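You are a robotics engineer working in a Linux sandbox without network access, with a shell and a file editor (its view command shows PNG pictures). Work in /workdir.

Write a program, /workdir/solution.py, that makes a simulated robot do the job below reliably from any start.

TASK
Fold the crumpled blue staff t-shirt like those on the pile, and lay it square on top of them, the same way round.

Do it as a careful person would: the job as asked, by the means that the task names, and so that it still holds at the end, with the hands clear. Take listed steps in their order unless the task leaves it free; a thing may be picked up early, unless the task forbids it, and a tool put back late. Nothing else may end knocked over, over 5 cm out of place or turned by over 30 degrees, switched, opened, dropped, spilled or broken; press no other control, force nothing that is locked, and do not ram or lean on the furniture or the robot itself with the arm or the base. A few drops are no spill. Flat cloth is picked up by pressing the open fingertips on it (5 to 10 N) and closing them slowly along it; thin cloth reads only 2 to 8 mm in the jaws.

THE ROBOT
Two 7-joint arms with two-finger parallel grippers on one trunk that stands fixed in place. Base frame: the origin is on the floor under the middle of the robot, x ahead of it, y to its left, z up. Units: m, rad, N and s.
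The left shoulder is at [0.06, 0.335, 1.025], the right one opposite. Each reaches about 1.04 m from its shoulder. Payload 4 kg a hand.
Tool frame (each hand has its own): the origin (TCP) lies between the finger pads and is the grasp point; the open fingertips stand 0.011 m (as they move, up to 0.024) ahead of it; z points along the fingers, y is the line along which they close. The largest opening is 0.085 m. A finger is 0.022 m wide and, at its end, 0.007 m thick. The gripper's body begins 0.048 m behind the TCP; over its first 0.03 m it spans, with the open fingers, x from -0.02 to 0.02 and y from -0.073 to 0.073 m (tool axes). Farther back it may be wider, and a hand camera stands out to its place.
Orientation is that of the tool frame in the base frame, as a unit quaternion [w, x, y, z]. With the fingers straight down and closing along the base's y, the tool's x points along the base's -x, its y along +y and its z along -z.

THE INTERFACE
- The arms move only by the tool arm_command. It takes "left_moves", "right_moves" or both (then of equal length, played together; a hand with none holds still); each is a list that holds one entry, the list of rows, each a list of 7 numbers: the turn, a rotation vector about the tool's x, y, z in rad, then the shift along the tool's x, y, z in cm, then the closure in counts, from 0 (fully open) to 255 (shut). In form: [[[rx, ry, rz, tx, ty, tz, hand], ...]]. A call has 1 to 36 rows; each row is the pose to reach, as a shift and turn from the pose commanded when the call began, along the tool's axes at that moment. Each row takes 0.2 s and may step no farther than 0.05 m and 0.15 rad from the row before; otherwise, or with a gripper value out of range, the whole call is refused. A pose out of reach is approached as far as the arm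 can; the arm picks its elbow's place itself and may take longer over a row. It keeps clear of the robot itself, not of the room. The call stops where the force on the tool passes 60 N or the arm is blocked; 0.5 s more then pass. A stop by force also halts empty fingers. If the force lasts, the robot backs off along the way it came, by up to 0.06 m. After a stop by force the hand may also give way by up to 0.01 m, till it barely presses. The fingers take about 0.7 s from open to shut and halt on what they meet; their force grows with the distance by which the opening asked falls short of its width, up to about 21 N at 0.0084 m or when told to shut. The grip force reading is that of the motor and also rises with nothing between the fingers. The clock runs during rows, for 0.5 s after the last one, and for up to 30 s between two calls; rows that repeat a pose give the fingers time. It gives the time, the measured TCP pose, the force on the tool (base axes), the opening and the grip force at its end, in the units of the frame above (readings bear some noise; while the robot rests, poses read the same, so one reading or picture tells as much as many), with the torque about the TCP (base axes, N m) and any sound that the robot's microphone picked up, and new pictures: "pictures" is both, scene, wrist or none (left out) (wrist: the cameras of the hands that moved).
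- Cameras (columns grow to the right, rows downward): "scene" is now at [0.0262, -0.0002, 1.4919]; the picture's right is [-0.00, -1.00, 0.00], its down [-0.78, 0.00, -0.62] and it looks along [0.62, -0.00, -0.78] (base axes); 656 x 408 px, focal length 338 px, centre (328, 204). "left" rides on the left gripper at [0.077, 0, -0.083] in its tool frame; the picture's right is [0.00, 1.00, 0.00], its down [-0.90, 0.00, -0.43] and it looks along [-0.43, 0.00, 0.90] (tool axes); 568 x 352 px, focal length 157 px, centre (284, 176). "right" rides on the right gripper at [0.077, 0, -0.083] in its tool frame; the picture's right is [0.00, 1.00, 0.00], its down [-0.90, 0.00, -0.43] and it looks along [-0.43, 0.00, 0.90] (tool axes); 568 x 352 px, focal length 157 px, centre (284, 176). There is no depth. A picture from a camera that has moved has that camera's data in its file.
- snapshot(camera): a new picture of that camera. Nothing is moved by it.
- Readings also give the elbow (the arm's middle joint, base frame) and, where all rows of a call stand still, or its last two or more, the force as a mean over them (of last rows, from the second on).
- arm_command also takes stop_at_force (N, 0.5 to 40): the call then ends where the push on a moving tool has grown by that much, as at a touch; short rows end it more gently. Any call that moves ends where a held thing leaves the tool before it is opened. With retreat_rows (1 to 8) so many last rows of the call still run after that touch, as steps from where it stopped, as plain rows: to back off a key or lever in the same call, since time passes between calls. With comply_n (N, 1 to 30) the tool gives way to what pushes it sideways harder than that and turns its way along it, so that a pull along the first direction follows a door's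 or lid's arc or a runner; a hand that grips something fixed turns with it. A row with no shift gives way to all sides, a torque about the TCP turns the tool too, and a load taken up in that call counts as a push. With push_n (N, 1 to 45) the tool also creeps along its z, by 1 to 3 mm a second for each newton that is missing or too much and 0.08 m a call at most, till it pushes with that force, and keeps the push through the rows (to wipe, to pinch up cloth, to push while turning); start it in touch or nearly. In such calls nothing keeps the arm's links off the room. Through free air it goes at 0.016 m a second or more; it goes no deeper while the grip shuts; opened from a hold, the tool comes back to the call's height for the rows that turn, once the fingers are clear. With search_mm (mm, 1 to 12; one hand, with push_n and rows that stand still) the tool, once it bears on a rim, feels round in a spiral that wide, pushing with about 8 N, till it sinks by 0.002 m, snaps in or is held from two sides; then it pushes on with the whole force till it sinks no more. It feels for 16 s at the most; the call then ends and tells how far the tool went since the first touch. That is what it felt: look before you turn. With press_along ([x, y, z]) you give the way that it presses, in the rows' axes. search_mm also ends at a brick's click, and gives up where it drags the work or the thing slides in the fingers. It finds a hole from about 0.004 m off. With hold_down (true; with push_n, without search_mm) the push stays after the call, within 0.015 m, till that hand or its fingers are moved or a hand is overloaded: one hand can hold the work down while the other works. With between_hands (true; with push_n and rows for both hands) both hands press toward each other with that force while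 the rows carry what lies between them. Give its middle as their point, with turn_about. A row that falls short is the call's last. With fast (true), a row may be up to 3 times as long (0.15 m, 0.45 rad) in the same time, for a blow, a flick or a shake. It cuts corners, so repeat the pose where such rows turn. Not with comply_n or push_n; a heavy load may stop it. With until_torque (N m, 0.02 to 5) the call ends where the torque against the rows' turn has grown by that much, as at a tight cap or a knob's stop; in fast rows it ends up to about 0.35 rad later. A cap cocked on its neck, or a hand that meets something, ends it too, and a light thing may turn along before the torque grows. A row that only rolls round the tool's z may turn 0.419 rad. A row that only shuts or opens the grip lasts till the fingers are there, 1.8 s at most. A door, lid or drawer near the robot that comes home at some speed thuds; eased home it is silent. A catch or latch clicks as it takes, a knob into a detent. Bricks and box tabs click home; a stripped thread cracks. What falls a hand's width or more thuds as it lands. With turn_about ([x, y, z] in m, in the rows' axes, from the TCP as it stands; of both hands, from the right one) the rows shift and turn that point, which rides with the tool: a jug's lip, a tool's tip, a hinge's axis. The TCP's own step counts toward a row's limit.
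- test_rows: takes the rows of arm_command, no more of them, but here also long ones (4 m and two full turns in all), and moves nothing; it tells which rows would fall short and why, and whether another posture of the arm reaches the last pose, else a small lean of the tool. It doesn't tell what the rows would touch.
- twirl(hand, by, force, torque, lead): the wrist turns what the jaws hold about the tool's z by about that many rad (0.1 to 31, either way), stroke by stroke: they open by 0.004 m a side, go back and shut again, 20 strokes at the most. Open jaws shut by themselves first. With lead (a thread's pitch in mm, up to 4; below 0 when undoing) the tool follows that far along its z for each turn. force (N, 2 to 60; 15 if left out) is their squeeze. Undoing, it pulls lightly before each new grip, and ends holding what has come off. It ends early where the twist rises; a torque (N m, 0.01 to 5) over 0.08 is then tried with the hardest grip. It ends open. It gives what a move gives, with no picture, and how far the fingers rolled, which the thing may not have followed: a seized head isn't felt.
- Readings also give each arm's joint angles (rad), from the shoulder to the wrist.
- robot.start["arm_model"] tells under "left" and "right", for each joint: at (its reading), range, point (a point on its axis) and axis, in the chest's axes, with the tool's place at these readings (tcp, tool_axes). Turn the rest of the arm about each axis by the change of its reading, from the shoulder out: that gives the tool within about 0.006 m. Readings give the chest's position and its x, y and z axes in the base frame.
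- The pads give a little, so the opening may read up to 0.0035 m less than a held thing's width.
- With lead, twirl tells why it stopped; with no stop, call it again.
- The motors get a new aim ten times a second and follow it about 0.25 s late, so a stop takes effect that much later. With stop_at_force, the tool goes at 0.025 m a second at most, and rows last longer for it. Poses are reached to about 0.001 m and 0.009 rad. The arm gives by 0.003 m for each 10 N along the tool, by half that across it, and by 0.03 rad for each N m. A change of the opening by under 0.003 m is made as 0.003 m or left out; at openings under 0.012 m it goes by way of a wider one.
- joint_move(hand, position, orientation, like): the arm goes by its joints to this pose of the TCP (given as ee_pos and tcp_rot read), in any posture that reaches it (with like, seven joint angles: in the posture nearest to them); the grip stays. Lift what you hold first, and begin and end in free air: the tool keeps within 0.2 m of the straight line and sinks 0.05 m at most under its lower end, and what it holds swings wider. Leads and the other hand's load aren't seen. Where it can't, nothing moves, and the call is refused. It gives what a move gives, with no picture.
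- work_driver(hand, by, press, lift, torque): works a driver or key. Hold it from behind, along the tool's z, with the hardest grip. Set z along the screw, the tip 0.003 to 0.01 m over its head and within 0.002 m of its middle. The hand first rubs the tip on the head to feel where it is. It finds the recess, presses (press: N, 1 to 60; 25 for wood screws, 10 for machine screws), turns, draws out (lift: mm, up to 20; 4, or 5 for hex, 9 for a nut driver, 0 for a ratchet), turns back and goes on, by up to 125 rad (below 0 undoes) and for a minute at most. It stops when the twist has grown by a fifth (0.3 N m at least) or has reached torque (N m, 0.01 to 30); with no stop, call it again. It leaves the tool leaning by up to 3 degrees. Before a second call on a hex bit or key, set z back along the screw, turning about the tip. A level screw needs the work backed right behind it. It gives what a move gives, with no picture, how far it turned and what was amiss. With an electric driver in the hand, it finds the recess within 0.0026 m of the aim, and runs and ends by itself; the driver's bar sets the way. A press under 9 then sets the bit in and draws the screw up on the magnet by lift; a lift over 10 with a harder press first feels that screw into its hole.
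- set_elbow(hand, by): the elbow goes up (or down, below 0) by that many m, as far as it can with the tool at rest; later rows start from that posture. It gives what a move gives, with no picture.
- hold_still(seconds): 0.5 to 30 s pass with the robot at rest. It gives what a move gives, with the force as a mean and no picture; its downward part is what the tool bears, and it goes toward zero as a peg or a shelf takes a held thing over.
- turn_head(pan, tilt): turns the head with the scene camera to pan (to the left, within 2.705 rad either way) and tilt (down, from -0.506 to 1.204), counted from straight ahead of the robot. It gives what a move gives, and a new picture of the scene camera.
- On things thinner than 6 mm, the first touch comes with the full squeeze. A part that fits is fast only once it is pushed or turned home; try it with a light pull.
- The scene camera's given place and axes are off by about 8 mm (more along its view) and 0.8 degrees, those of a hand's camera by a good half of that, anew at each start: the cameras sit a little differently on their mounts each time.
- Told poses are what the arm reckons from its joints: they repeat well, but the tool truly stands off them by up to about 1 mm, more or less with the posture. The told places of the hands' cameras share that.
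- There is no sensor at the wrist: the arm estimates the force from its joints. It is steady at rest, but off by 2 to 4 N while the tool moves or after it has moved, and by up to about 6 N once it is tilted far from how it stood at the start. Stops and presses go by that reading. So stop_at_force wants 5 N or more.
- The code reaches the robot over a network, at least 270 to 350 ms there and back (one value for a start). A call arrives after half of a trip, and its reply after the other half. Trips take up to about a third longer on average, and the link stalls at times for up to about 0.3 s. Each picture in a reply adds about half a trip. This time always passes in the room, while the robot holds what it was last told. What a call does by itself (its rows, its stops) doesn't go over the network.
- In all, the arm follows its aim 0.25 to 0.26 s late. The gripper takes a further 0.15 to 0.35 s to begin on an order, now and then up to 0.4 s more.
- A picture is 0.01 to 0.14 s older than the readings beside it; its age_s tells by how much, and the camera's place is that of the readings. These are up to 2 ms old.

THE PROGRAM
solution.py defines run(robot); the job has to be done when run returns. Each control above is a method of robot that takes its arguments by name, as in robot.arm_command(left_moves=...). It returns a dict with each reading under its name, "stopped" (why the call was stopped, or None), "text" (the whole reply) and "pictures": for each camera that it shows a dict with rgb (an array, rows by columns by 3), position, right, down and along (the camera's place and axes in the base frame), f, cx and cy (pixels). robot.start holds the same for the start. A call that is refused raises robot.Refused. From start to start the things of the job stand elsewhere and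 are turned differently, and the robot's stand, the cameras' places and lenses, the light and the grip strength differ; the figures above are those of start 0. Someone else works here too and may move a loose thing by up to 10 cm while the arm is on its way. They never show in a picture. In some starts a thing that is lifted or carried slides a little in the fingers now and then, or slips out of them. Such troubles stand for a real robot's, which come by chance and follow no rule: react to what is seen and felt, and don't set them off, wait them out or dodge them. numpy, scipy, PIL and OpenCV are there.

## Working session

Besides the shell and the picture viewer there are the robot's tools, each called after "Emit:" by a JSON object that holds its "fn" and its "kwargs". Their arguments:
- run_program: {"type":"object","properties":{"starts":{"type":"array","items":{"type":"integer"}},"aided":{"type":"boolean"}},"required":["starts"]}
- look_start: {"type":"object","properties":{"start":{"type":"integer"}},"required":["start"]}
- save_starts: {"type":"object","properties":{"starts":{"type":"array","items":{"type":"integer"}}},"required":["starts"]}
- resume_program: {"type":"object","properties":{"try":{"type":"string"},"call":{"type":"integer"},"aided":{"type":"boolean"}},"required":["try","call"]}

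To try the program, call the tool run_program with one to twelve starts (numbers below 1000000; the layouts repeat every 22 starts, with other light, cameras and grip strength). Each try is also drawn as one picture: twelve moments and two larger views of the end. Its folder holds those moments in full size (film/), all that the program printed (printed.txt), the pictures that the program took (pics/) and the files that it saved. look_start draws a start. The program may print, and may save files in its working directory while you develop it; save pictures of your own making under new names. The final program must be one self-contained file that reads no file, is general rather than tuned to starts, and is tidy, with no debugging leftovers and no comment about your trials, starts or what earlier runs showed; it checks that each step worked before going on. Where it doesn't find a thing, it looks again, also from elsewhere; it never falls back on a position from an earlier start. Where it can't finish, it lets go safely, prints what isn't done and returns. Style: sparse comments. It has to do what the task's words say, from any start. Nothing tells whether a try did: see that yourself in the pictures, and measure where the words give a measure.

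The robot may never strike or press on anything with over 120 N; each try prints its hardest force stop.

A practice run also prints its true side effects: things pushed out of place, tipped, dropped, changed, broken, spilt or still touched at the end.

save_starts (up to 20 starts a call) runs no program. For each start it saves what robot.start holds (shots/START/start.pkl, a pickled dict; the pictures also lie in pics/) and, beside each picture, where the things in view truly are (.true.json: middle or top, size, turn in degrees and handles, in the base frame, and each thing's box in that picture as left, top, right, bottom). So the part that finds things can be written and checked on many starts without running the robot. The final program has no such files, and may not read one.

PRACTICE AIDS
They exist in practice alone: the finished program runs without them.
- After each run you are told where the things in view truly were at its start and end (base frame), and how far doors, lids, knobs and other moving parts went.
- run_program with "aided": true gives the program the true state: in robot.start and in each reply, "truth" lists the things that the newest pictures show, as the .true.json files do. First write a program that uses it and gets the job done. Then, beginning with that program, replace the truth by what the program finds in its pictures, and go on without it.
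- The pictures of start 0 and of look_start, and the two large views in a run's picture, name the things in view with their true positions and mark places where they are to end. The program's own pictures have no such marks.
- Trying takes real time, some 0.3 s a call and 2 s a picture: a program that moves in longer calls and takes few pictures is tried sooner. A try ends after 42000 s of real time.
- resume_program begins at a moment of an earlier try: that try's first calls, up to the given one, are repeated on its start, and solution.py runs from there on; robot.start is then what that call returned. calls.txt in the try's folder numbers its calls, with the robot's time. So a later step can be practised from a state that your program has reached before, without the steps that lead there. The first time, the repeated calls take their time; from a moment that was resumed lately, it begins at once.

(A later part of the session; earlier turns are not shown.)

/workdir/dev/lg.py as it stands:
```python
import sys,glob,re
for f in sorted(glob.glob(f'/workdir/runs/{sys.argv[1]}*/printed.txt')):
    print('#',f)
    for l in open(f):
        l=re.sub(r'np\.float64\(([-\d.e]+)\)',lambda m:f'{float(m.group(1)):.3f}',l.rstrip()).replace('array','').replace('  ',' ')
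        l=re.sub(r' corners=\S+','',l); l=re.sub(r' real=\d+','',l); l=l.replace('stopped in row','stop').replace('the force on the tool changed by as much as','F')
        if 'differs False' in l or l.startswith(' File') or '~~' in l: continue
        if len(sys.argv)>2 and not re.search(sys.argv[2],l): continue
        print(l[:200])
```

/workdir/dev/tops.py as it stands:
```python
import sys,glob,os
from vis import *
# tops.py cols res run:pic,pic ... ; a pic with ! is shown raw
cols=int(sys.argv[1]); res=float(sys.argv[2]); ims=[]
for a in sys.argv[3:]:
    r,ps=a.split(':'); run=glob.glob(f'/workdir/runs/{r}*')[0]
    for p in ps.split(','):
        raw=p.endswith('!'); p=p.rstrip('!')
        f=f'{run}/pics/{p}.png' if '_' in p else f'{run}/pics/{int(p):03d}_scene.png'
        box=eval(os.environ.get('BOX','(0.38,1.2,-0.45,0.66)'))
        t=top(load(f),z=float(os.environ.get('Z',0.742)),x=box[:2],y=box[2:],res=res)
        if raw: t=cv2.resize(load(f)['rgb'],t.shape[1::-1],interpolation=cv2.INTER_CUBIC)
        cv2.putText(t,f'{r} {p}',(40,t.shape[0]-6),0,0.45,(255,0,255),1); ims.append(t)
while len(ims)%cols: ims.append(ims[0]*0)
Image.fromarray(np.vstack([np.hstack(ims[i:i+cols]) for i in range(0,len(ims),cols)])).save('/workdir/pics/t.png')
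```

```bash
cd /workdir/dev; for r in 023_start0 023_start5; do python3 lg.py $r 'look\]|==|SAID|grab|TEXT|own|sweep|slide' | grep -v 'differs\|find_pile\|cross_spots' | cut -c1-190; ls ../runs/$r/pics | grep png | sed 's/.png//;s/_scene//' | tr '\n' ' '; done
```

```text
# /workdir/runs/023_start0/printed.txt
 == survey None (0.741, 0.771, 0.483, 0.505)
[look] t=24.5 | l [0.479 0.62 1.05 ] e=1/5 F=[ 1. 2. -0.] g=0.0 | r [ 0.421 -0.68  1.05 ] e=1/2 F=[-1. 1. 1.] g=85.2
   top_z=0.801 own_corners=[[0.542,-0.045,0.742],[0.545,-0.078,0.742],[0.507,0.159,0.742],[0.59,0.282,0.747]] lies_open=0.27 neck=[0.721,0.218,0.745]
 == lying_flat None
 == corner_spots ({'left': ([0.589, 0.258]), 'right': ([ 0.563, -0.067])}, {'left': 1.491, 'right': -1.651})
[grab] t=29.4 | l [0.589 0.258 0.84 ] e=0/3 F=[-0. 2. -1.] g=42.4 | r [ 0.565 -0.068 0.84 ] e=2/3 F=[-2. -0. 1.] g=42.0
[grab] t=32.4 | l [0.589 0.258 0.752] e=2/8 F=[0. 1. 4.] g=51.2 | r [ 0.566 -0.068 0.753] e=4/11 F=[-1. 0. 8.] g=42.8
[grab] t=38.5 | l [0.59 0.258 0.754] e=0/10 F=[2. 1. 6.] g=7.2 | r [ 0.564 -0.066 0.756] e=0/10 F=[-0. -0. 6.] g=5.6
[look] t=61.0 | l [0.476 0.617 1.047] e=5/10 F=[1. 2. 1.] g=41.2 | r [ 0.417 -0.677 1.051] e=4/9 F=[-1. 2. 1.] g=42.0
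   top_z=0.78 own_corners=[[1.037,-0.071,0.759],[0.696,-0.252,0.763],[0.458,0.117,0.717],[1.096,0.336,0.763]] lies_open=0.86 neck=[0.746,0.333,0.742]
 == lying_flat None
 == side_spots ({'left': ([0.604, 0.228]), 'right': ([ 0.689, -0.167])}, {'left': 1.783, 'right': -1.358})
[grab] t=65.5 | l [0.608 0.228 0.842] e=4/9 F=[2. 1. 1.] g=48.4 | r [ 0.691 -0.17  0.837] e=5/10 F=[-1. -0. 0.] g=50.8
[grab] t=67.4 | l [0.605 0.227 0.75 ] e=2/9 F=[-0. 1. 0.] g=48.4 | r [ 0.689 -0.167 0.75 ] e=1/12 F=[-2. 1. 1.] g=50.8
[grab] t=74.4 | l [0.606 0.227 0.75 ] e=0/13 F=[-1. 2. 8.] g=6.0 | r [ 0.692 -0.166 0.751] e=0/18 F=[-2. 2. 8.] g=4.4
[look] t=93.6 | l [0.477 0.621 1.053] e=4/10 F=[ 0. 3. -2.] g=41.6 | r [ 0.413 -0.678 1.049] e=8/16 F=[-2. 1. 0.] g=42.0
   top_z=0.778 own_corners=[[0.476,-0.31,0.741],[0.817,-0.246,0.762],[0.748,0.162,0.751],[0.469,0.185,0.641]] lies_open=0.76 neck=[0.73,0.321,0.742]
 == lying_flat None
 == side_spots ({'left': ([0.506, 0.216]), 'right': ([ 0.514, -0.291])}, {'left': 1.587, 'right': -1.554})
[grab] t=97.3 | l [0.509 0.217 0.837] e=5/12 F=[-0. 3. 0.] g=50.4 | r [ 0.515 -0.292 0.838] e=2/7 F=[-3. 0. 1.] g=50.8
[grab] t=99.2 | l [0.506 0.216 0.749] e=0/5 F=[-0. 1. 1.] g=50.4 | r [ 0.513 -0.292 0.749] e=1/11 F=[-1. -0. 1.] g=50.8
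[grab] t=106.4 | l [0.508 0.216 0.75 ] e=0/9 F=[0. 3. 8.] g=5.6 | r [ 0.515 -0.292 0.75 ] e=0/3 F=[-0. 0. 8.] g=4.0
[look] t=125.5 | l [0.479 0.619 1.051] e=2/6 F=[ 2. 2. -0.] g=42.4 | r [ 0.418 -0.68  1.052] e=2/5 F=[-0. 1. 1.] g=41.6
   top_z=0.768 own_corners=[[0.918,-0.26,0.747],[0.515,-0.243,0.743],[0.462,0.293,0.693],[0.864,0.292,0.751]] lies_open=0.87 neck=[0.774,0.413,0.742]
 == lying_flat None
 == side_spots ({'left': ([0.528, 0.314]), 'right': ([ 0.543, -0.219])}, {'left': 1.599, 'right': -1.542})
[grab] t=129.2 | l [0.528 0.315 0.84 ] e=1/6 F=[-0. 3. 0.] g=49.2 | r [ 0.544 -0.22  0.838] e=3/9 F=[-0. 1. 1.] g=50.4
[grab] t=131.1 | l [0.528 0.315 0.749] e=1/5 F=[ 1. 3. -0.] g=49.2 | r [ 0.543 -0.22  0.75 ] e=1/9 F=[-1. 1. 1.] g=50.4
[grab] t=134.5 | l [0.529 0.315 0.75 ] e=0/11 F=[1. 2. 6.] g=3.6 | r [ 0.545 -0.22  0.75 ] e=0/7 F=[0. 1. 8.] g=4.4
[look] t=154.1 | l [0.48 0.619 1.053] e=3/6 F=[ 1. 2. -1.] g=41.6 | r [ 0.42 -0.68  1.054] e=4/10 F=[-2. 2. 0.] g=42.0
   top_z=0.77 own_corners=[[0.495,-0.243,0.742],[0.913,-0.256,0.749],[0.895,0.309,0.751],[0.464,0.296,0.67]] lies_open=0.89 neck=[0.764,0.413,0.742]
 == lying_flat (([0.76 , 0.422]), 87.200)
 == sweep_flap False
 == spread (([0.76 , 0.422]), 87.200)
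[grab] t=163.4 | l [0.934 0.067 0.838] e=4/6 F=[1. 4. 1.] g=50.4 | r [0.547 0.081 0.836] e=5/8 F=[0. 0. 0.] g=50.8
[grab] t=166.0 | l [0.932 0.064 0.755] e=1/6 F=[2. 3. 3.] g=50.4 | r [0.545 0.082 0.75 ] e=1/6 F=[-1. 1. -1.] g=46.8
[grab] t=173.3 | l [0.937 0.062 0.755] e=0/10 F=[-1. 3. 9.] g=7.6 | r [0.544 0.085 0.75 ] e=0/8 F=[-1. 1. 9.] g=4.0
[look] t=192.4 | l [0.48 0.623 1.046] e=5/7 F=[ 0. 1. -0.] g=41.6 | r [ 0.423 -0.679 1.051] e=3/8 F=[-2. 2. -0.] g=41.6
   top_z=0.78 own_corners=[[0.487,0.322,0.742],[0.907,0.296,0.742],[0.969,0.23,0.759],[0.474,0.226,0.649]] lies_open=0.48 neck=[0.735,0.345,0.742]
[slide_pile] t=196.2 | r [ 0.714 -0.7  0.859] e=2/11 F=[-1. 1. 1.] g=85.2
[slide_pile] t=198.2 | r [ 0.713 -0.701 0.765] e=2/11 F=[-2. -0. 1.] g=85.2
[slide_pile] t=199.6 | r [ 0.713 -0.701 0.74 ] e=1/4 F=[-0. 1. 4.] g=85.2
[slide_pile] t=204.8 | r [ 0.71 -0.345 0.738] e=4/8 F=[-1. 2. 1.] g=85.2
[look] t=209.4 | l [0.479 0.621 1.05 ] e=2/7 F=[-1. 3. 2.] g=41.6 | r [ 0.423 -0.679 1.053] e=4/9 F=[-0. 1. 2.] g=85.2
   top_z=0.78 own_corners=[[0.487,0.322,0.742],[0.907,0.296,0.742],[0.969,0.23,0.759],[0.474,0.226,0.649]] lies_open=0.48 neck=[0.735,0.345,0.742]
 == mark (([0.711, 0.123]), 87.800)
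 == measure_fold (([0.711, 0.123]), 87.800) 0.129
[grab] t=218.3 | r [0.568 0.03 0.838] e=5/12 F=[-1. 1. 1.] g=58.4 | l [0.583 0.281 0.84 ] e=2/8 F=[-0. 3. 1.] g=58.4
[grab] t=220.9 | r [0.572 0.031 0.749] e=1/9 F=[-1. 2. 1.] g=58.4 | l [0.583 0.281 0.75 ] e=2/8 F=[-0. 3. 2.] g=58.4
[grab] t=228.8 | r [0.573 0.034 0.752] e=0/9 F=[-0. 1. 11.] g=8.4 | l [0.586 0.28 0.753] e=0/9 F=[-0. 1. 9.] g=8.0
[look] t=246.3 | l [0.482 0.621 1.052] e=3/5 F=[-1. 1. -0.] g=41.6 | r [ 0.426 -0.678 1.054] e=7/9 F=[1. 0. 1.] g=41.6
   top_z=0.796 own_corners=[[0.834,0.28,0.742],[0.825,-0.01,0.754],[0.729,-0.123,0.795],[0.739,0.203,0.742]] lies_open=0.43 neck=[0.865,0.21,0.742]
 == mark (([0.645, 0.225]), 0.600)
 == measure_fold (([0.645, 0.225]), 0.600) 0.131
[grab] t=255.4 | l [0.546 0.09 0.84 ] e=2/6 F=[0. 4. 0.] g=58.0 | r [0.792 0.09 0.835] e=8/10 F=[-1. -1. 1.] g=57.6
[grab] t=258.1 | l [0.545 0.091 0.753] e=3/6 F=[1. 3. 3.] g=58.0 | r [0.797 0.092 0.754] e=1/5 F=[-0. -1. 2.] g=57.6
[grab] t=261.7 | l [0.549 0.086 0.756] e=0/3 F=[0. 2. 9.] g=6.4 | r [0.799 0.094 0.756] e=0/5 F=[-2. -0. 10.] g=6.0
   SAID left hand out of reach, approached as far as the arm can: row 4 (row 4: the arm would meet the other arm; short by 0.029 m and 0.0 rad) left joints allow a turn about the tool's z of
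[look] t=282.6 | l [0.482 0.619 1.054] e=5/7 F=[-1. 3. 2.] g=42.0 | r [ 0.417 -0.681 1.046] e=5/7 F=[-1. 1. 2.] g=42.0
   top_z=0.811 own_corners=[[0.832,0.007,0.742],[0.836,-0.249,0.788],[0.729,-0.154,0.78],[0.729,0.107,0.743]] lies_open=0.39 neck=[0.879,-0.222,0.781]
 == mark (([ 0.662, -0.22 ]), 1.900)
[grab] t=291.9 | l [ 0.557 -0.078 0.876] e=5/7 F=[1. 2. 1.] g=56.8 | r [ 0.809 -0.072 0.88 ] e=2/8 F=[-0. -0. 0.] g=60.4
[grab] t=294.8 | l [ 0.557 -0.082 0.793] e=1/8 F=[2. 4. 1.] g=56.8 | r [ 0.81 -0.071 0.791] e=3/8 F=[-2. 1. 0.] g=57.2
[grab] t=300.9 | l [ 0.56 -0.085 0.794] e=0/8 F=[ 2. 3. 10.] g=4.8 | r [ 0.811 -0.075 0.793] e=0/13 F=[-2. -2. 10.] g=6.4
   SAID left hand out of reach, approached as far as the arm can: row 10 (row 10: the arm would meet the other arm; short by 0.005 m and 0.0 rad) left joints allow a turn about the tool's z 
[look] t=317.1 | l [0.477 0.619 1.056] e=6/3 F=[0. 2. 0.] g=41.6 | r [ 0.418 -0.679 1.048] e=3/9 F=[-0. -0. 1.] g=42.0
   top_z=0.818 own_corners=[[0.822,-0.137,0.781],[0.834,-0.219,0.788],[0.73,-0.154,0.78],[0.743,-0.223,0.793]] lies_open=0.3 neck=[0.873,-0.188,0.781]
 == mark (([ 0.657, -0.192]), 6.600)
[slide_pile] t=325.6 | r [0.69 0.005 0.859] e=1/4 F=[-3. 1. 0.] g=85.2
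[slide_pile] t=328.2 | r [0.691 0.006 0.766] e=2/7 F=[-1. 2. -0.] g=85.2
[slide_pile] t=329.8 | r [0.69 0.005 0.744] e=2/6 F=[1. 1. 4.] g=85.2
[slide_pile] t=334.5 | r [ 0.708 -0.352 0.75 ] e=8/10 F=[-2. 7. 12.] g=87.6
[look] t=339.1 | l [0.48 0.62 1.05] e=0/6 F=[0. 3. 0.] g=41.6 | r [ 0.418 -0.681 1.04 ] e=11/6 F=[-1. -0. 1.] g=85.2
   top_z=0.818 own_corners=[[0.834,-0.455,0.781],[0.842,-0.537,0.788],[0.741,-0.467,0.78],[0.751,-0.537,0.793]] lies_open=0.3 neck=[0.883,-0.508,0.781]
 == mark (([ 0.668, -0.501]), 3.800)
000_left 000_right 000 001 002_left 002_right 003_left 003_right 005 009 010 020 021 026 030 031 036 040 041 046 049 050 055 058 059 063 064_left 065 072 073_left 074 081 082 083_right 084 091 092_right 093 097 098_right 100_left # /workdir/runs/023_start5/printed.txt
 == survey None (0.741, 0.775, 0.480, 0.505)
[look] t=24.9 | l [0.481 0.62 1.05 ] e=1/3 F=[-2. -1. 1.] g=0.0 | r [ 0.42 -0.68 1.05] e=0/3 F=[ 0. 3. -1.] g=85.1
   top_z=0.801 own_corners=[[0.603,-0.049,0.742],[0.611,-0.081,0.742],[0.541,0.149,0.742],[0.606,0.282,0.747]] lies_open=0.27 neck=[0.745,0.236,0.745]
 == lying_flat None
 == corner_spots ({'left': ([0.612, 0.258]), 'right': ([ 0.626, -0.064])}, {'left': 1.616, 'right': -1.526})
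[grab] t=29.8 | l [0.611 0.259 0.841] e=1/4 F=[-1. 0. 1.] g=42.0 | r [ 0.626 -0.064 0.843] e=2/7 F=[-0. 2. -2.] g=41.7
[grab] t=31.7 | l [0.612 0.259 0.753] e=3/10 F=[-1. 0. 7.] g=42.3 | r [ 0.627 -0.063 0.754] e=4/8 F=[-0. 0. 2.] g=41.7
[grab] t=35.0 | l [0.611 0.259 0.755] e=0/12 F=[-1. -3. 6.] g=3.1 | r [ 0.628 -0.064 0.755] e=0/10 F=[ 3. -0. 6.] g=3.9
[look] t=56.6 | l [0.478 0.617 1.051] e=4/10 F=[-1. -2. -0.] g=42.3 | r [ 0.418 -0.68  1.051] e=2/5 F=[-0. -0. -1.] g=41.2
   top_z=0.775 own_corners=[[0.962,-0.067,0.75],[0.637,-0.279,0.751],[0.468,0.103,0.669],[1.048,0.333,0.757]] lies_open=0.83 neck=[0.698,0.323,0.742]
 == lying_flat None
 == side_spots ({'left': ([0.54 , 0.211]), 'right': ([ 0.661, -0.263])}, {'left': 1.820, 'right': -1.321})
[grab] t=60.9 | l [0.543 0.214 0.838] e=5/9 F=[ 0. -0. 0.] g=51.2 | r [ 0.663 -0.265 0.84 ] e=3/5 F=[-1. 2. -2.] g=51.2
[grab] t=63.8 | l [0.54 0.212 0.75 ] e=1/8 F=[-0. -2. 1.] g=49.3 | r [ 0.661 -0.263 0.751] e=1/5 F=[ 1. 1. -4.] g=49.3
[grab] t=71.3 | l [0.541 0.211 0.75 ] e=0/10 F=[ 0. -1. 8.] g=3.1 | r [ 0.664 -0.262 0.75 ] e=0/16 F=[1. 2. 7.] g=4.5
[look] t=91.5 | l [0.481 0.621 1.049] e=2/5 F=[-1. -0. 1.] g=42.3 | r [ 0.419 -0.678 1.048] e=3/4 F=[-1. 3. -3.] g=42.0
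   top_z=0.763 own_corners=[[0.493,-0.26,0.742],[0.919,-0.26,0.748],[0.765,0.279,0.753],[0.459,0.287,0.657]] lies_open=0.83 neck=[0.753,0.398,0.742]
 == lying_flat (([0.756, 0.41 ]), 88.400)
[sweep_flap] t=99.3 | l [0.999 0.082 0.754] e=1/7 F=[-1. -2. 0.] g=85.1 | r [ 0.993 -0.171 0.755] e=4/5 F=[-1. 2. -1.] g=85.1
[look] t=105.1 | l [0.481 0.621 1.05 ] e=2/4 F=[-1. 0. 0.] g=85.1 | r [ 0.417 -0.677 1.049] e=4/5 F=[-0. 2. -3.] g=85.1
   top_z=0.763 own_corners=[[0.493,-0.26,0.742],[0.939,-0.26,0.759],[0.77,0.262,0.754],[0.459,0.287,0.657]] lies_open=0.85 neck=[0.753,0.398,0.742]
 == sweep_flap True
 == lying_flat (([0.756, 0.409]), 88.100)
 == sweep_flap False
 == spread (([0.756, 0.409]), 88.100)
[grab] t=114.6 | l [0.934 0.054 0.843] e=2/6 F=[-2. -2. 0.] g=49.3 | r [0.55 0.066 0.842] e=4/4 F=[ 0. 1. -4.] g=49.3
[grab] t=116.5 | l [0.934 0.052 0.756] e=1/4 F=[-1. -3. 2.] g=49.3 | r [0.546 0.066 0.75 ] e=1/4 F=[-0. 1. -5.] g=49.3
[grab] t=123.3 | l [0.938 0.053 0.756] e=0/6 F=[-1. -3. 8.] g=4.5 | r [0.545 0.068 0.75 ] e=0/15 F=[-1. -0. 10.] g=6.4
[look] t=141.8 | l [0.486 0.624 1.052] e=7/11 F=[-1. -2. 0.] g=41.2 | r [ 0.424 -0.682 1.047] e=5/6 F=[ 0. 1. -4.] g=42.0
   top_z=0.782 own_corners=[[0.479,0.323,0.741],[0.936,0.293,0.742],[0.923,0.254,0.754],[0.468,0.222,0.627]] lies_open=0.45 neck=[0.708,0.356,0.742]
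[slide_pile] t=145.8 | r [ 0.71 -0.7  0.859] e=2/9 F=[-1. 1. -2.] g=85.1
[slide_pile] t=147.7 | r [ 0.71 -0.703 0.765] e=1/7 F=[-1. 1. -4.] g=85.1
[slide_pile] t=149.1 | r [ 0.71 -0.704 0.74 ] e=1/4 F=[-0. 0. -3.] g=85.1
[slide_pile] t=153.6 | r [ 0.707 -0.344 0.741] e=3/5 F=[-1. 0. -1.] g=85.1
[look] t=157.9 | l [0.481 0.62 1.051] e=1/14 F=[-1. -2. 1.] g=41.2 | r [ 0.422 -0.682 1.05 ] e=3/2 F=[-0. 1. -0.] g=85.1
   top_z=0.782 own_corners=[[0.479,0.323,0.741],[0.936,0.293,0.742],[0.923,0.254,0.754],[0.468,0.222,0.627]] lies_open=0.45 neck=[0.708,0.356,0.742]
 == mark (([0.688, 0.137]), 90.800)
 == measure_fold (([0.688, 0.137]), 90.800) 0.133
[grab] t=166.7 | r [0.551 0.035 0.843] e=4/5 F=[ 0. 2. -4.] g=58.5 | l [0.551 0.284 0.84 ] e=1/3 F=[-0. -1. -1.] g=58.5
[grab] t=168.7 | r [0.555 0.035 0.75 ] e=1/5 F=[-1. 1. -1.] g=58.5 | l [0.551 0.283 0.75 ] e=2/2 F=[ 0. -1. 1.] g=58.5
[grab] t=175.8 | r [0.556 0.037 0.752] e=0/7 F=[-2. 2. 10.] g=6.4 | l [0.554 0.282 0.752] e=0/5 F=[-2. -2. 10.] g=6.7
[look] t=194.0 | l [0.479 0.62 1.048] e=3/3 F=[-1. -2. -0.] g=42.0 | r [ 0.425 -0.679 1.048] e=6/6 F=[-2. 1. -3.] g=42.0
   top_z=0.804 own_corners=[[0.83,0.288,0.741],[0.81,-0.033,0.742],[0.729,-0.129,0.796],[0.734,0.2,0.741]] lies_open=0.42 neck=[0.857,0.2,0.742]
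 == mark (([0.647, 0.219]), 1.500)
 == measure_fold (([0.647, 0.219]), 1.500) 0.139
[grab] t=203.6 | l [0.545 0.081 0.843] e=2/8 F=[-0. -2. 1.] g=58.5 | r [0.79 0.089 0.842] e=4/3 F=[-2. 0. -2.] g=58.8
[grab] t=205.2 | l [0.543 0.082 0.753] e=0/9 F=[-2. -1. 1.] g=58.0 | r [0.793 0.089 0.756] e=2/5 F=[-0. -1. -0.] g=59.1
[grab] t=208.5 | l [0.545 0.08 0.756] e=0/13 F=[-2. -3. 10.] g=6.7 | r [0.797 0.09 0.756] e=0/14 F=[-1. 2. 10.] g=7.3
   SAID left hand out of reach, approached as far as the arm can: row 4 (row 4: the arm would meet the other arm; short by 0.009 m and 0.0 rad) left joints allow a turn about the tool's z of
[look] t=229.2 | l [0.478 0.62 1.049] e=3/4 F=[-1. -0. 0.] g=41.7 | r [ 0.423 -0.682 1.052] e=4/7 F=[ 0. 1. -4.] g=41.7
   top_z=0.81 own_corners=[[0.81,-0.019,0.743],[0.807,-0.215,0.788],[0.724,-0.143,0.784],[0.73,0.103,0.742]] lies_open=0.4 neck=[0.863,-0.233,0.781]
 == mark (([ 0.656, -0.232]), 2.100)
[grab] t=237.6 | l [ 0.546 -0.088 0.881] e=2/3 F=[-1. -2. 1.] g=58.5 | r [ 0.792 -0.078 0.879] e=2/11 F=[-0. 1. -3.] g=59.9
[grab] t=239.9 | l [ 0.545 -0.088 0.793] e=1/2 F=[-0. -1. 1.] g=58.5 | r [ 0.794 -0.077 0.791] e=1/10 F=[-1. 2. -2.] g=55.7
[grab] t=244.4 | l [ 0.546 -0.089 0.795] e=0/7 F=[-2. -2. 10.] g=3.6 | r [ 0.794 -0.074 0.792] e=0/17 F=[-2. 4. 10.] g=3.6
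[grab] t=246.1 | r [ 0.792 -0.078 0.806] e=14/8 F=[-2. 2. -3.] g=65.2
[grab] t=247.3 | r [ 0.794 -0.075 0.791] e=1/8 F=[-2. 2. -3.] g=65.2
[grab] t=250.9 | r [ 0.798 -0.074 0.793] e=0/2 F=[-1. -1. 12.] g=7.3
[look] t=268.4 | l [0.478 0.621 1.047] e=4/7 F=[-1. -1. -0.] g=41.7 | r [ 0.42 -0.68  1.052] e=2/1 F=[-1. 0. -2.] g=41.7
   top_z=0.819 own_corners=[[0.817,-0.103,0.781],[0.809,-0.205,0.786],[0.721,-0.137,0.78],[0.76,-0.204,0.788]] lies_open=0.31 neck=[0.867,-0.175,0.781]
 == mark (([ 0.658, -0.185]), 2.800)
[slide_pile] t=276.2 | r [0.685 0.004 0.858] e=2/4 F=[-0. 2. -4.] g=85.1
[slide_pile] t=278.2 | r [0.686 0.003 0.767] e=2/4 F=[ 2. 2. -3.] g=85.1
[slide_pile] t=279.7 | r [0.685 0.003 0.743] e=1/3 F=[ 1. 2. -2.] g=85.1
[slide_pile] t=284.3 | r [ 0.703 -0.355 0.75 ] e=8/5 F=[0. 4. 5.] g=87.1
[look] t=285.7 stop 3 (right hand): the held thing left the tool; the commanded pose is now the | l [0.481 0.62 1.051] e=0/6 F=[-1. -1. 0.] g=41.7 | r [ 0.7  -0.335 0.808] e=0/3 F=[ 0. 2. -3
   top_z=0.82 own_corners=[[0.831,-0.428,0.781],[0.816,-0.529,0.785],[0.733,-0.456,0.78],[0.767,-0.526,0.788]] lies_open=0.31 neck=[0.877,-0.504,0.781]
[look] t=290.1 | l [0.48 0.621 1.049] e=1/5 F=[-3. -2. 1.] g=41.7 | r [ 0.42 -0.679 1.049] e=1/5 F=[-0. 3. -3.] g=85.1
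   top_z=0.82 own_corners=[[0.831,-0.428,0.781],[0.816,-0.529,0.785],[0.733,-0.456,0.78],[0.767,-0.526,0.788]] lies_open=0.31 neck=[0.877,-0.504,0.781]
 == mark (([ 0.668, -0.5 ]), -1.100)
000_left 000_right 000 001 002_left 002_right 003_left 003_right 005 009 010 020 021 026 030 033 034 039 042 043 048 049_left 050 058 059_left 060 067 068 069_right 070 080 081_right 082 086 087 088_right 090_left 
```

```bash
cd /workdir/dev; Z=0.745 BOX="(0.42,1.12,-0.4,0.52)" python3 tops.py 4 0.0022 023_start0:20,30,40,49,064_left,073_left 023_start5:20,30,33,049_left,059_left; cp ../pics/t.png ../pics/t1.png; Z=0.80 BOX="(0.47,0.95,-0.42,0.06)" python3 tops.py 2 0.001 023_start0:083_right,092_right 023_start5:069_right,081_right;  cp ../pics/t.png ../pics/t2.png;  Z=0.80 BOX="(0.47,0.95,-0.74,-0.26)" python3 tops.py 2 0.001 023_start0:098_right,100_left! 023_start5:088_right,090_left!; python3 -c "
from PIL import Image; import numpy as np
a=np.array(Image.open('/workdir/pics/t2.png')); b=np.array(Image.open('/workdir/pics/t.png')); h=min(len(a),len(b))
Image.fromarray(np.hstack([a[:h],b[:h]])).save('/workdir/pics/t.png')"
```

```text
(no output)
```

View /workdir/pics/t1.png

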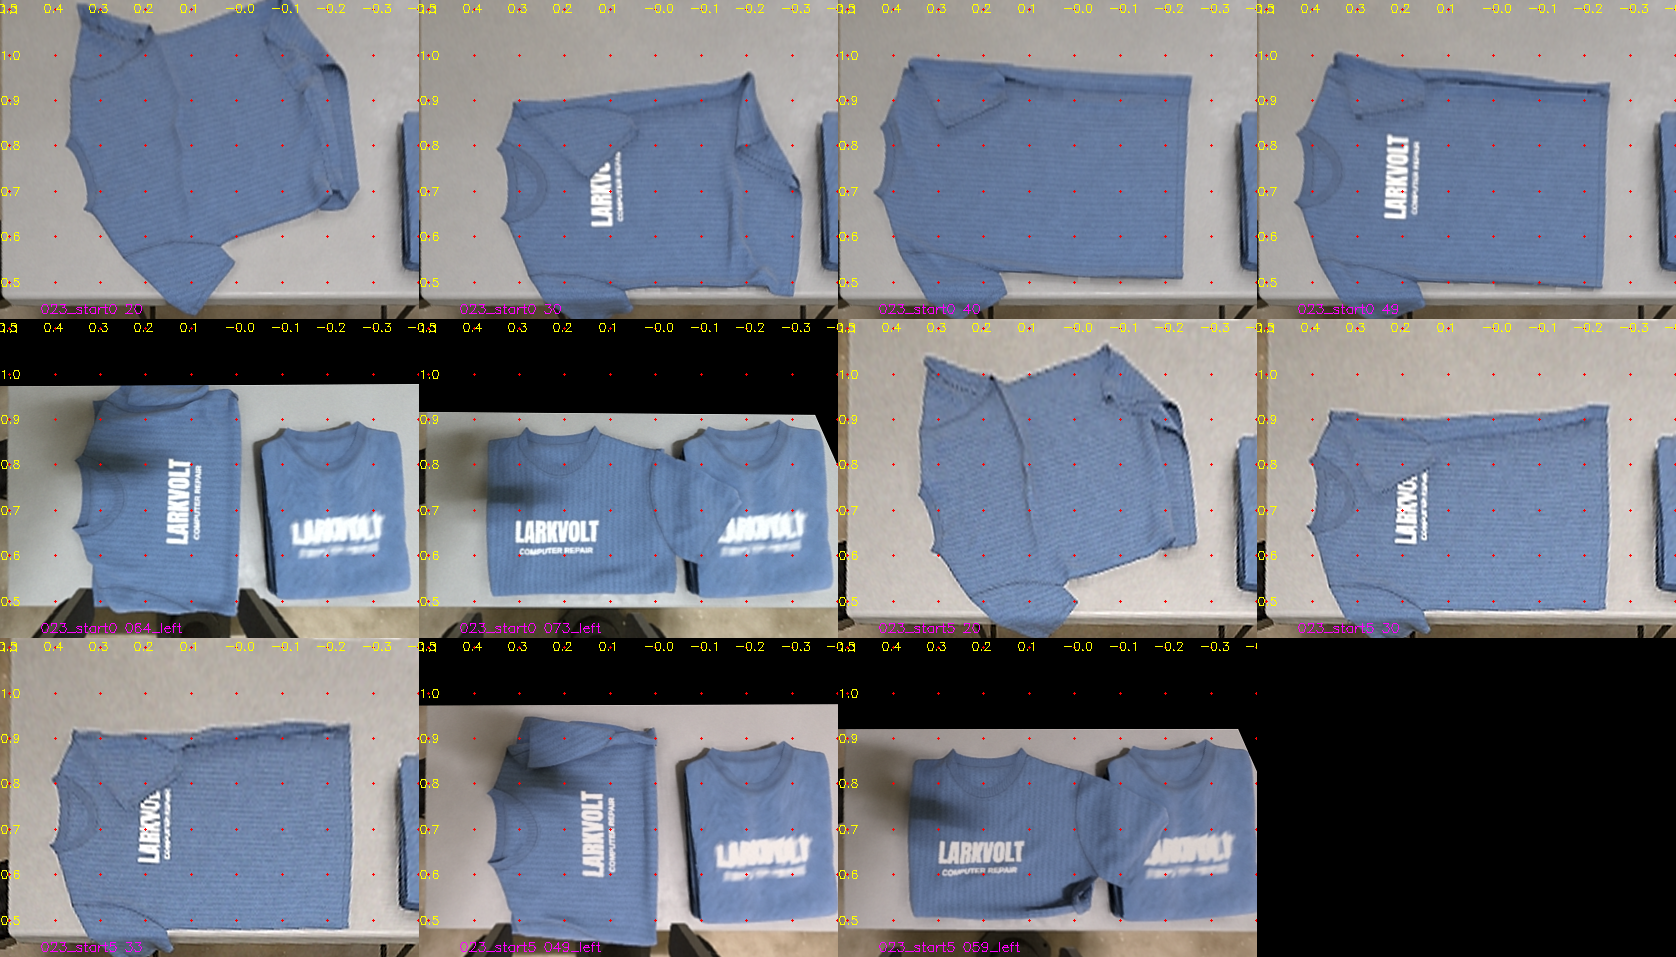

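View /workdir/pics/t.png

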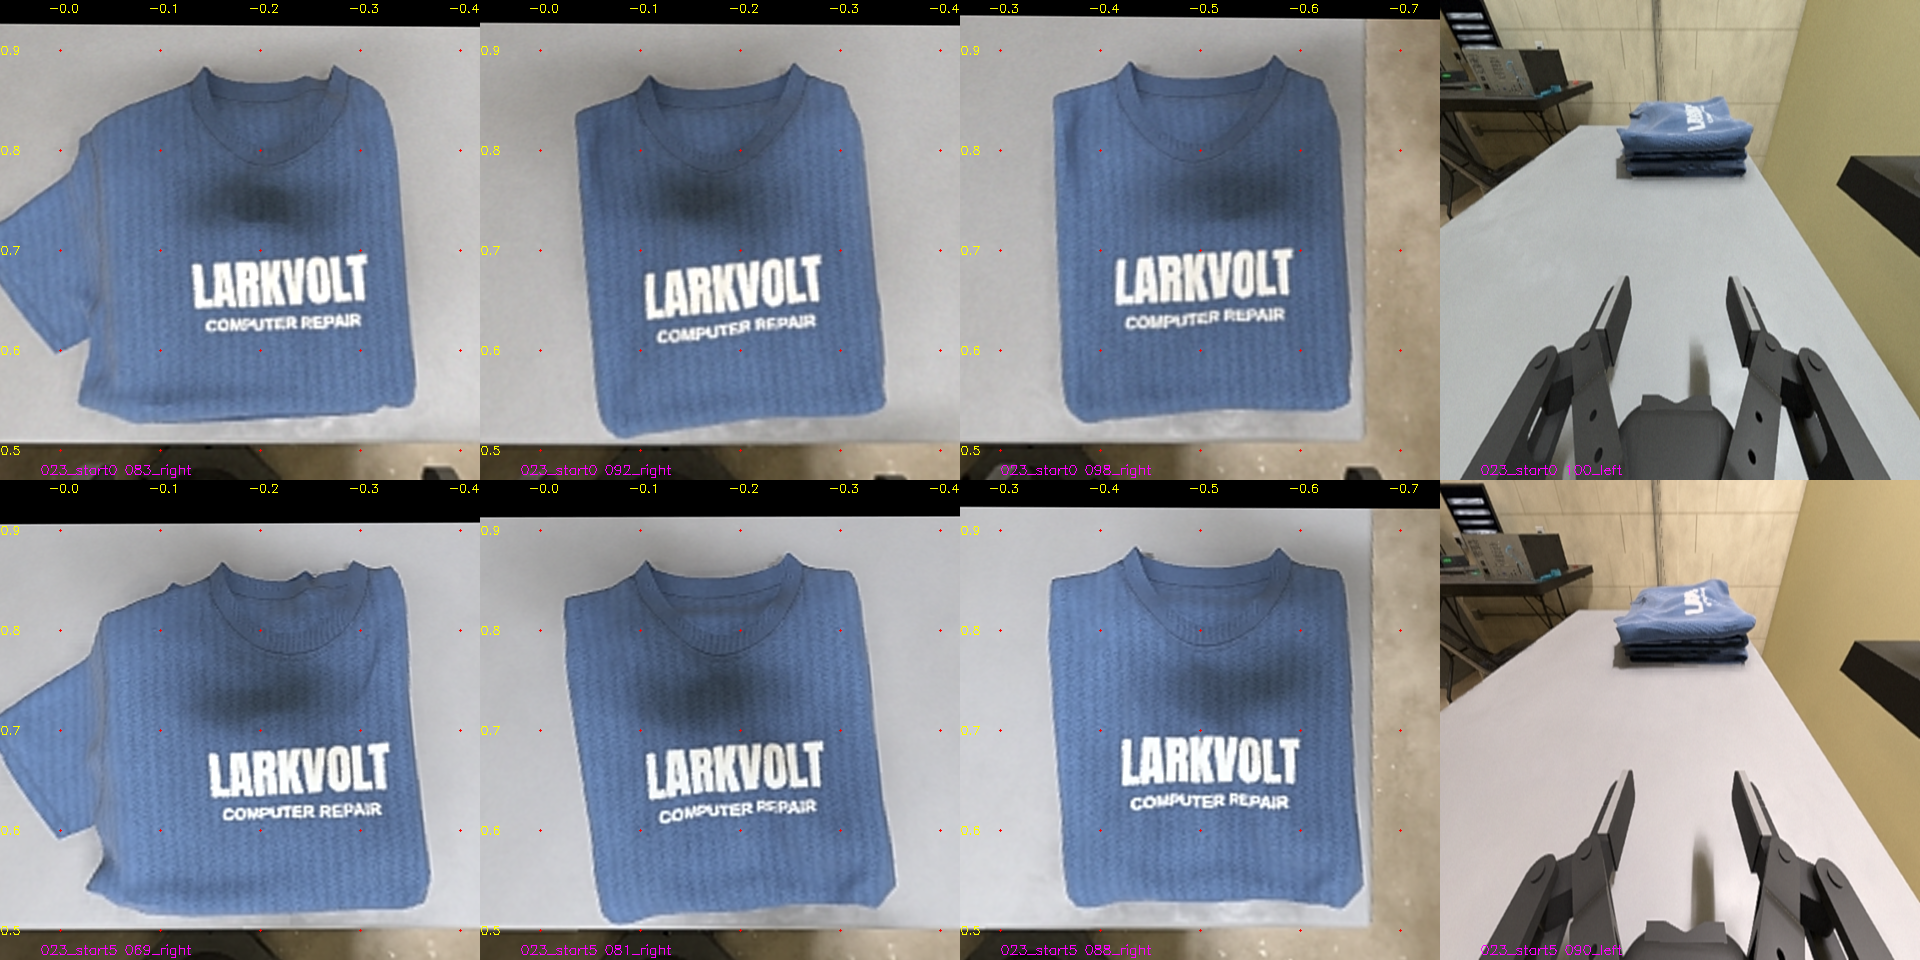

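```bash
cd /workdir; cp solution.py dev/sol_023.py
grep -A2 -B3 SAID runs/023_start0/printed.txt | grep -v corners= | cut -c1-330; cat src/replay.py
```

```text
[lift] t=265.2 real=2361  | l [0.529 0.139 1.254] e=5/7 F=[6. 3. 0.] g=6.0 | r [0.788 0.158 1.251] e=8/17 F=[-2. -1. -0.] g=5.6
[lay] t=269.6 real=2424  | l [ 0.56  -0.283  0.837] e=4/7 F=[1. 3. 2.] g=6.0 | r [ 0.818 -0.264  0.836] e=4/11 F=[-2.  2.  0.] g=5.6
[lay] t=271.1 real=2449  | l [ 0.565 -0.34   0.803] e=1/9 F=[2. 5. 4.] g=6.0 | r [ 0.82  -0.321  0.803] e=2/9 F=[-2.  3.  3.] g=6.0
      SAID left hand out of reach, approached as far as the arm can: row 4 (row 4: the arm would meet the other arm; short by 0.029 m and 0.0 rad) left joints allow a turn about the tool's z of: [4.363, -2.094] right joints allow a turn about the tool's z of: [1.047, -3.142]
[look] t=282.6 real=2528  | l [0.482 0.619 1.054] e=5/7 F=[-1.  3.  2.] g=42.0 | r [ 0.417 -0.681  1.046] e=5/7 F=[-1.  1.  2.] g=42.0
--
  == differs False 
[grab] t=294.8 real=2555  | l [ 0.557 -0.082  0.793] e=1/8 F=[2. 4. 1.] g=56.8 | r [ 0.81  -0.071  0.791] e=3/8 F=[-2.  1.  0.] g=57.2
[grab] t=300.9 real=2666  | l [ 0.56  -0.085  0.794] e=0/8 F=[ 2.  3. 10.] g=4.8 | r [ 0.811 -0.075  0.793] e=0/13 F=[-2. -2. 10.] g=6.4
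      SAID left hand out of reach, approached as far as the arm can: row 10 (row 10: the arm would meet the other arm; short by 0.005 m and 0.0 rad) left joints allow a turn about the tool's z of: [4.363, -0.524] right joints allow a turn about the tool's z of: [0.0, -3.142]
[lift] t=306.9 real=2780  | l [ 0.559 -0.292  1.011] e=15/15 F=[3. 3. 1.] g=4.4 | r [ 0.816 -0.277  1.013] e=13/7 F=[-3.  2.  1.] g=4.8
[lay] t=309.8 real=2826  | l [ 0.55  -0.132  0.84 ] e=1/13 F=[1. 2. 2.] g=4.4 | r [ 0.806 -0.113  0.84 ] e=1/7 F=[-2.  0.  0.] g=4.8
"""replay.py run:pic,pic ... : what the spreading step decides on saved pictures"""
import sys,glob,os,pickle; sys.path.insert(0,'/workdir/dev')
from vis import load, Image
src=''.join(open(f'/workdir/src/{f}.py').read() for f in ('p0_head','p1_view','p2_shapes','p3_rig','p4_job'))
exec(src)
np.set_printoptions(suppress=True,precision=3,linewidth=200)
def job_of(run):
    j=Job.__new__(Job)
    fs=sorted(glob.glob(run+'/**/state_*.pkl',recursive=True),key=lambda f:float(f.split('state_')[-1][:-4]))
    if fs:
        for k,v in pickle.load(open(fs[0],'rb')).items():
            setattr(j,k,Pose(*v[1:]) if isinstance(v,tuple) and len(v)==3 and isinstance(v[0],str) else v)
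    else:
        s=int(run.split('start')[-1]); j.mounts=pickle.load(open('/workdir/src/cal.pkl','rb'))[s][1]
        j.table,j.print_z,j.pile_top,j.near_edge,j.left_edge=0.74,0.775,0.779,0.48,0.508; j.pile=Pose((0.71,-0.504),0.02)
    j.tried=[]; return j
if __name__=='__main__':
    ims=[]
    for a in sys.argv[1:]:
        r,ps=a.split(':'); run=glob.glob(f'/workdir/runs/{r}*')[0]; j=job_of(run)
        for p in ps.split(','):
            j.see(load(f'{run}/pics/{int(p):03d}_scene.png')); m=j.shirt(); pose=fit_shirt(m); e=Edge(m); model=rim(SHIRT); ok=e.matches(model,pose,0.016)
            side=j.side_spots(pose,m) if area(m)>0.2 else None
            try: hold=side or j.corner_spots(m)
            except Mishap: hold=({},{})
            flat=j.lying_flat(pose,m)
            if flat and j.cross_spots(flat): hold=j.cross_spots(flat); pose=flat; ok=e.matches(model,pose,0.016)
            txt=f"{r} {p} fit={ok.mean():.2f} A={area(m):.2f} w={1e4*area(j.white&m):.0f} {'FLAT' if flat else ''} {'side' if side else 'corner'}"
            print(txt,pose.origin,round(np.degrees(pose.angle)),hold[0])
            im=j.top.clip(0,255).astype(np.uint8); C=lambda q:tuple(np.round(cells(q)).astype(int).tolist())
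            for q,k in zip(pose.at(model[0]),ok): cv2.circle(im,C(q),0,(0,255,0) if k else (255,0,0),-1)
            for h,q in hold[0].items(): cv2.circle(im,C(q),4,(255,255,0) if h=='left' else (255,0,255),2)
            im=np.ascontiguousarray(im[65:400,230:660][::-1,::-1]); cv2.putText(im,txt,(3,12),0,0.42,(255,255,0),1); ims.append(im)
    while len(ims)%4: ims.append(ims[0]*0)
    Image.fromarray(np.vstack([np.hstack(ims[i:i+4]) for i in range(0,len(ims),4)])).save('/workdir/pics/t.png')
```

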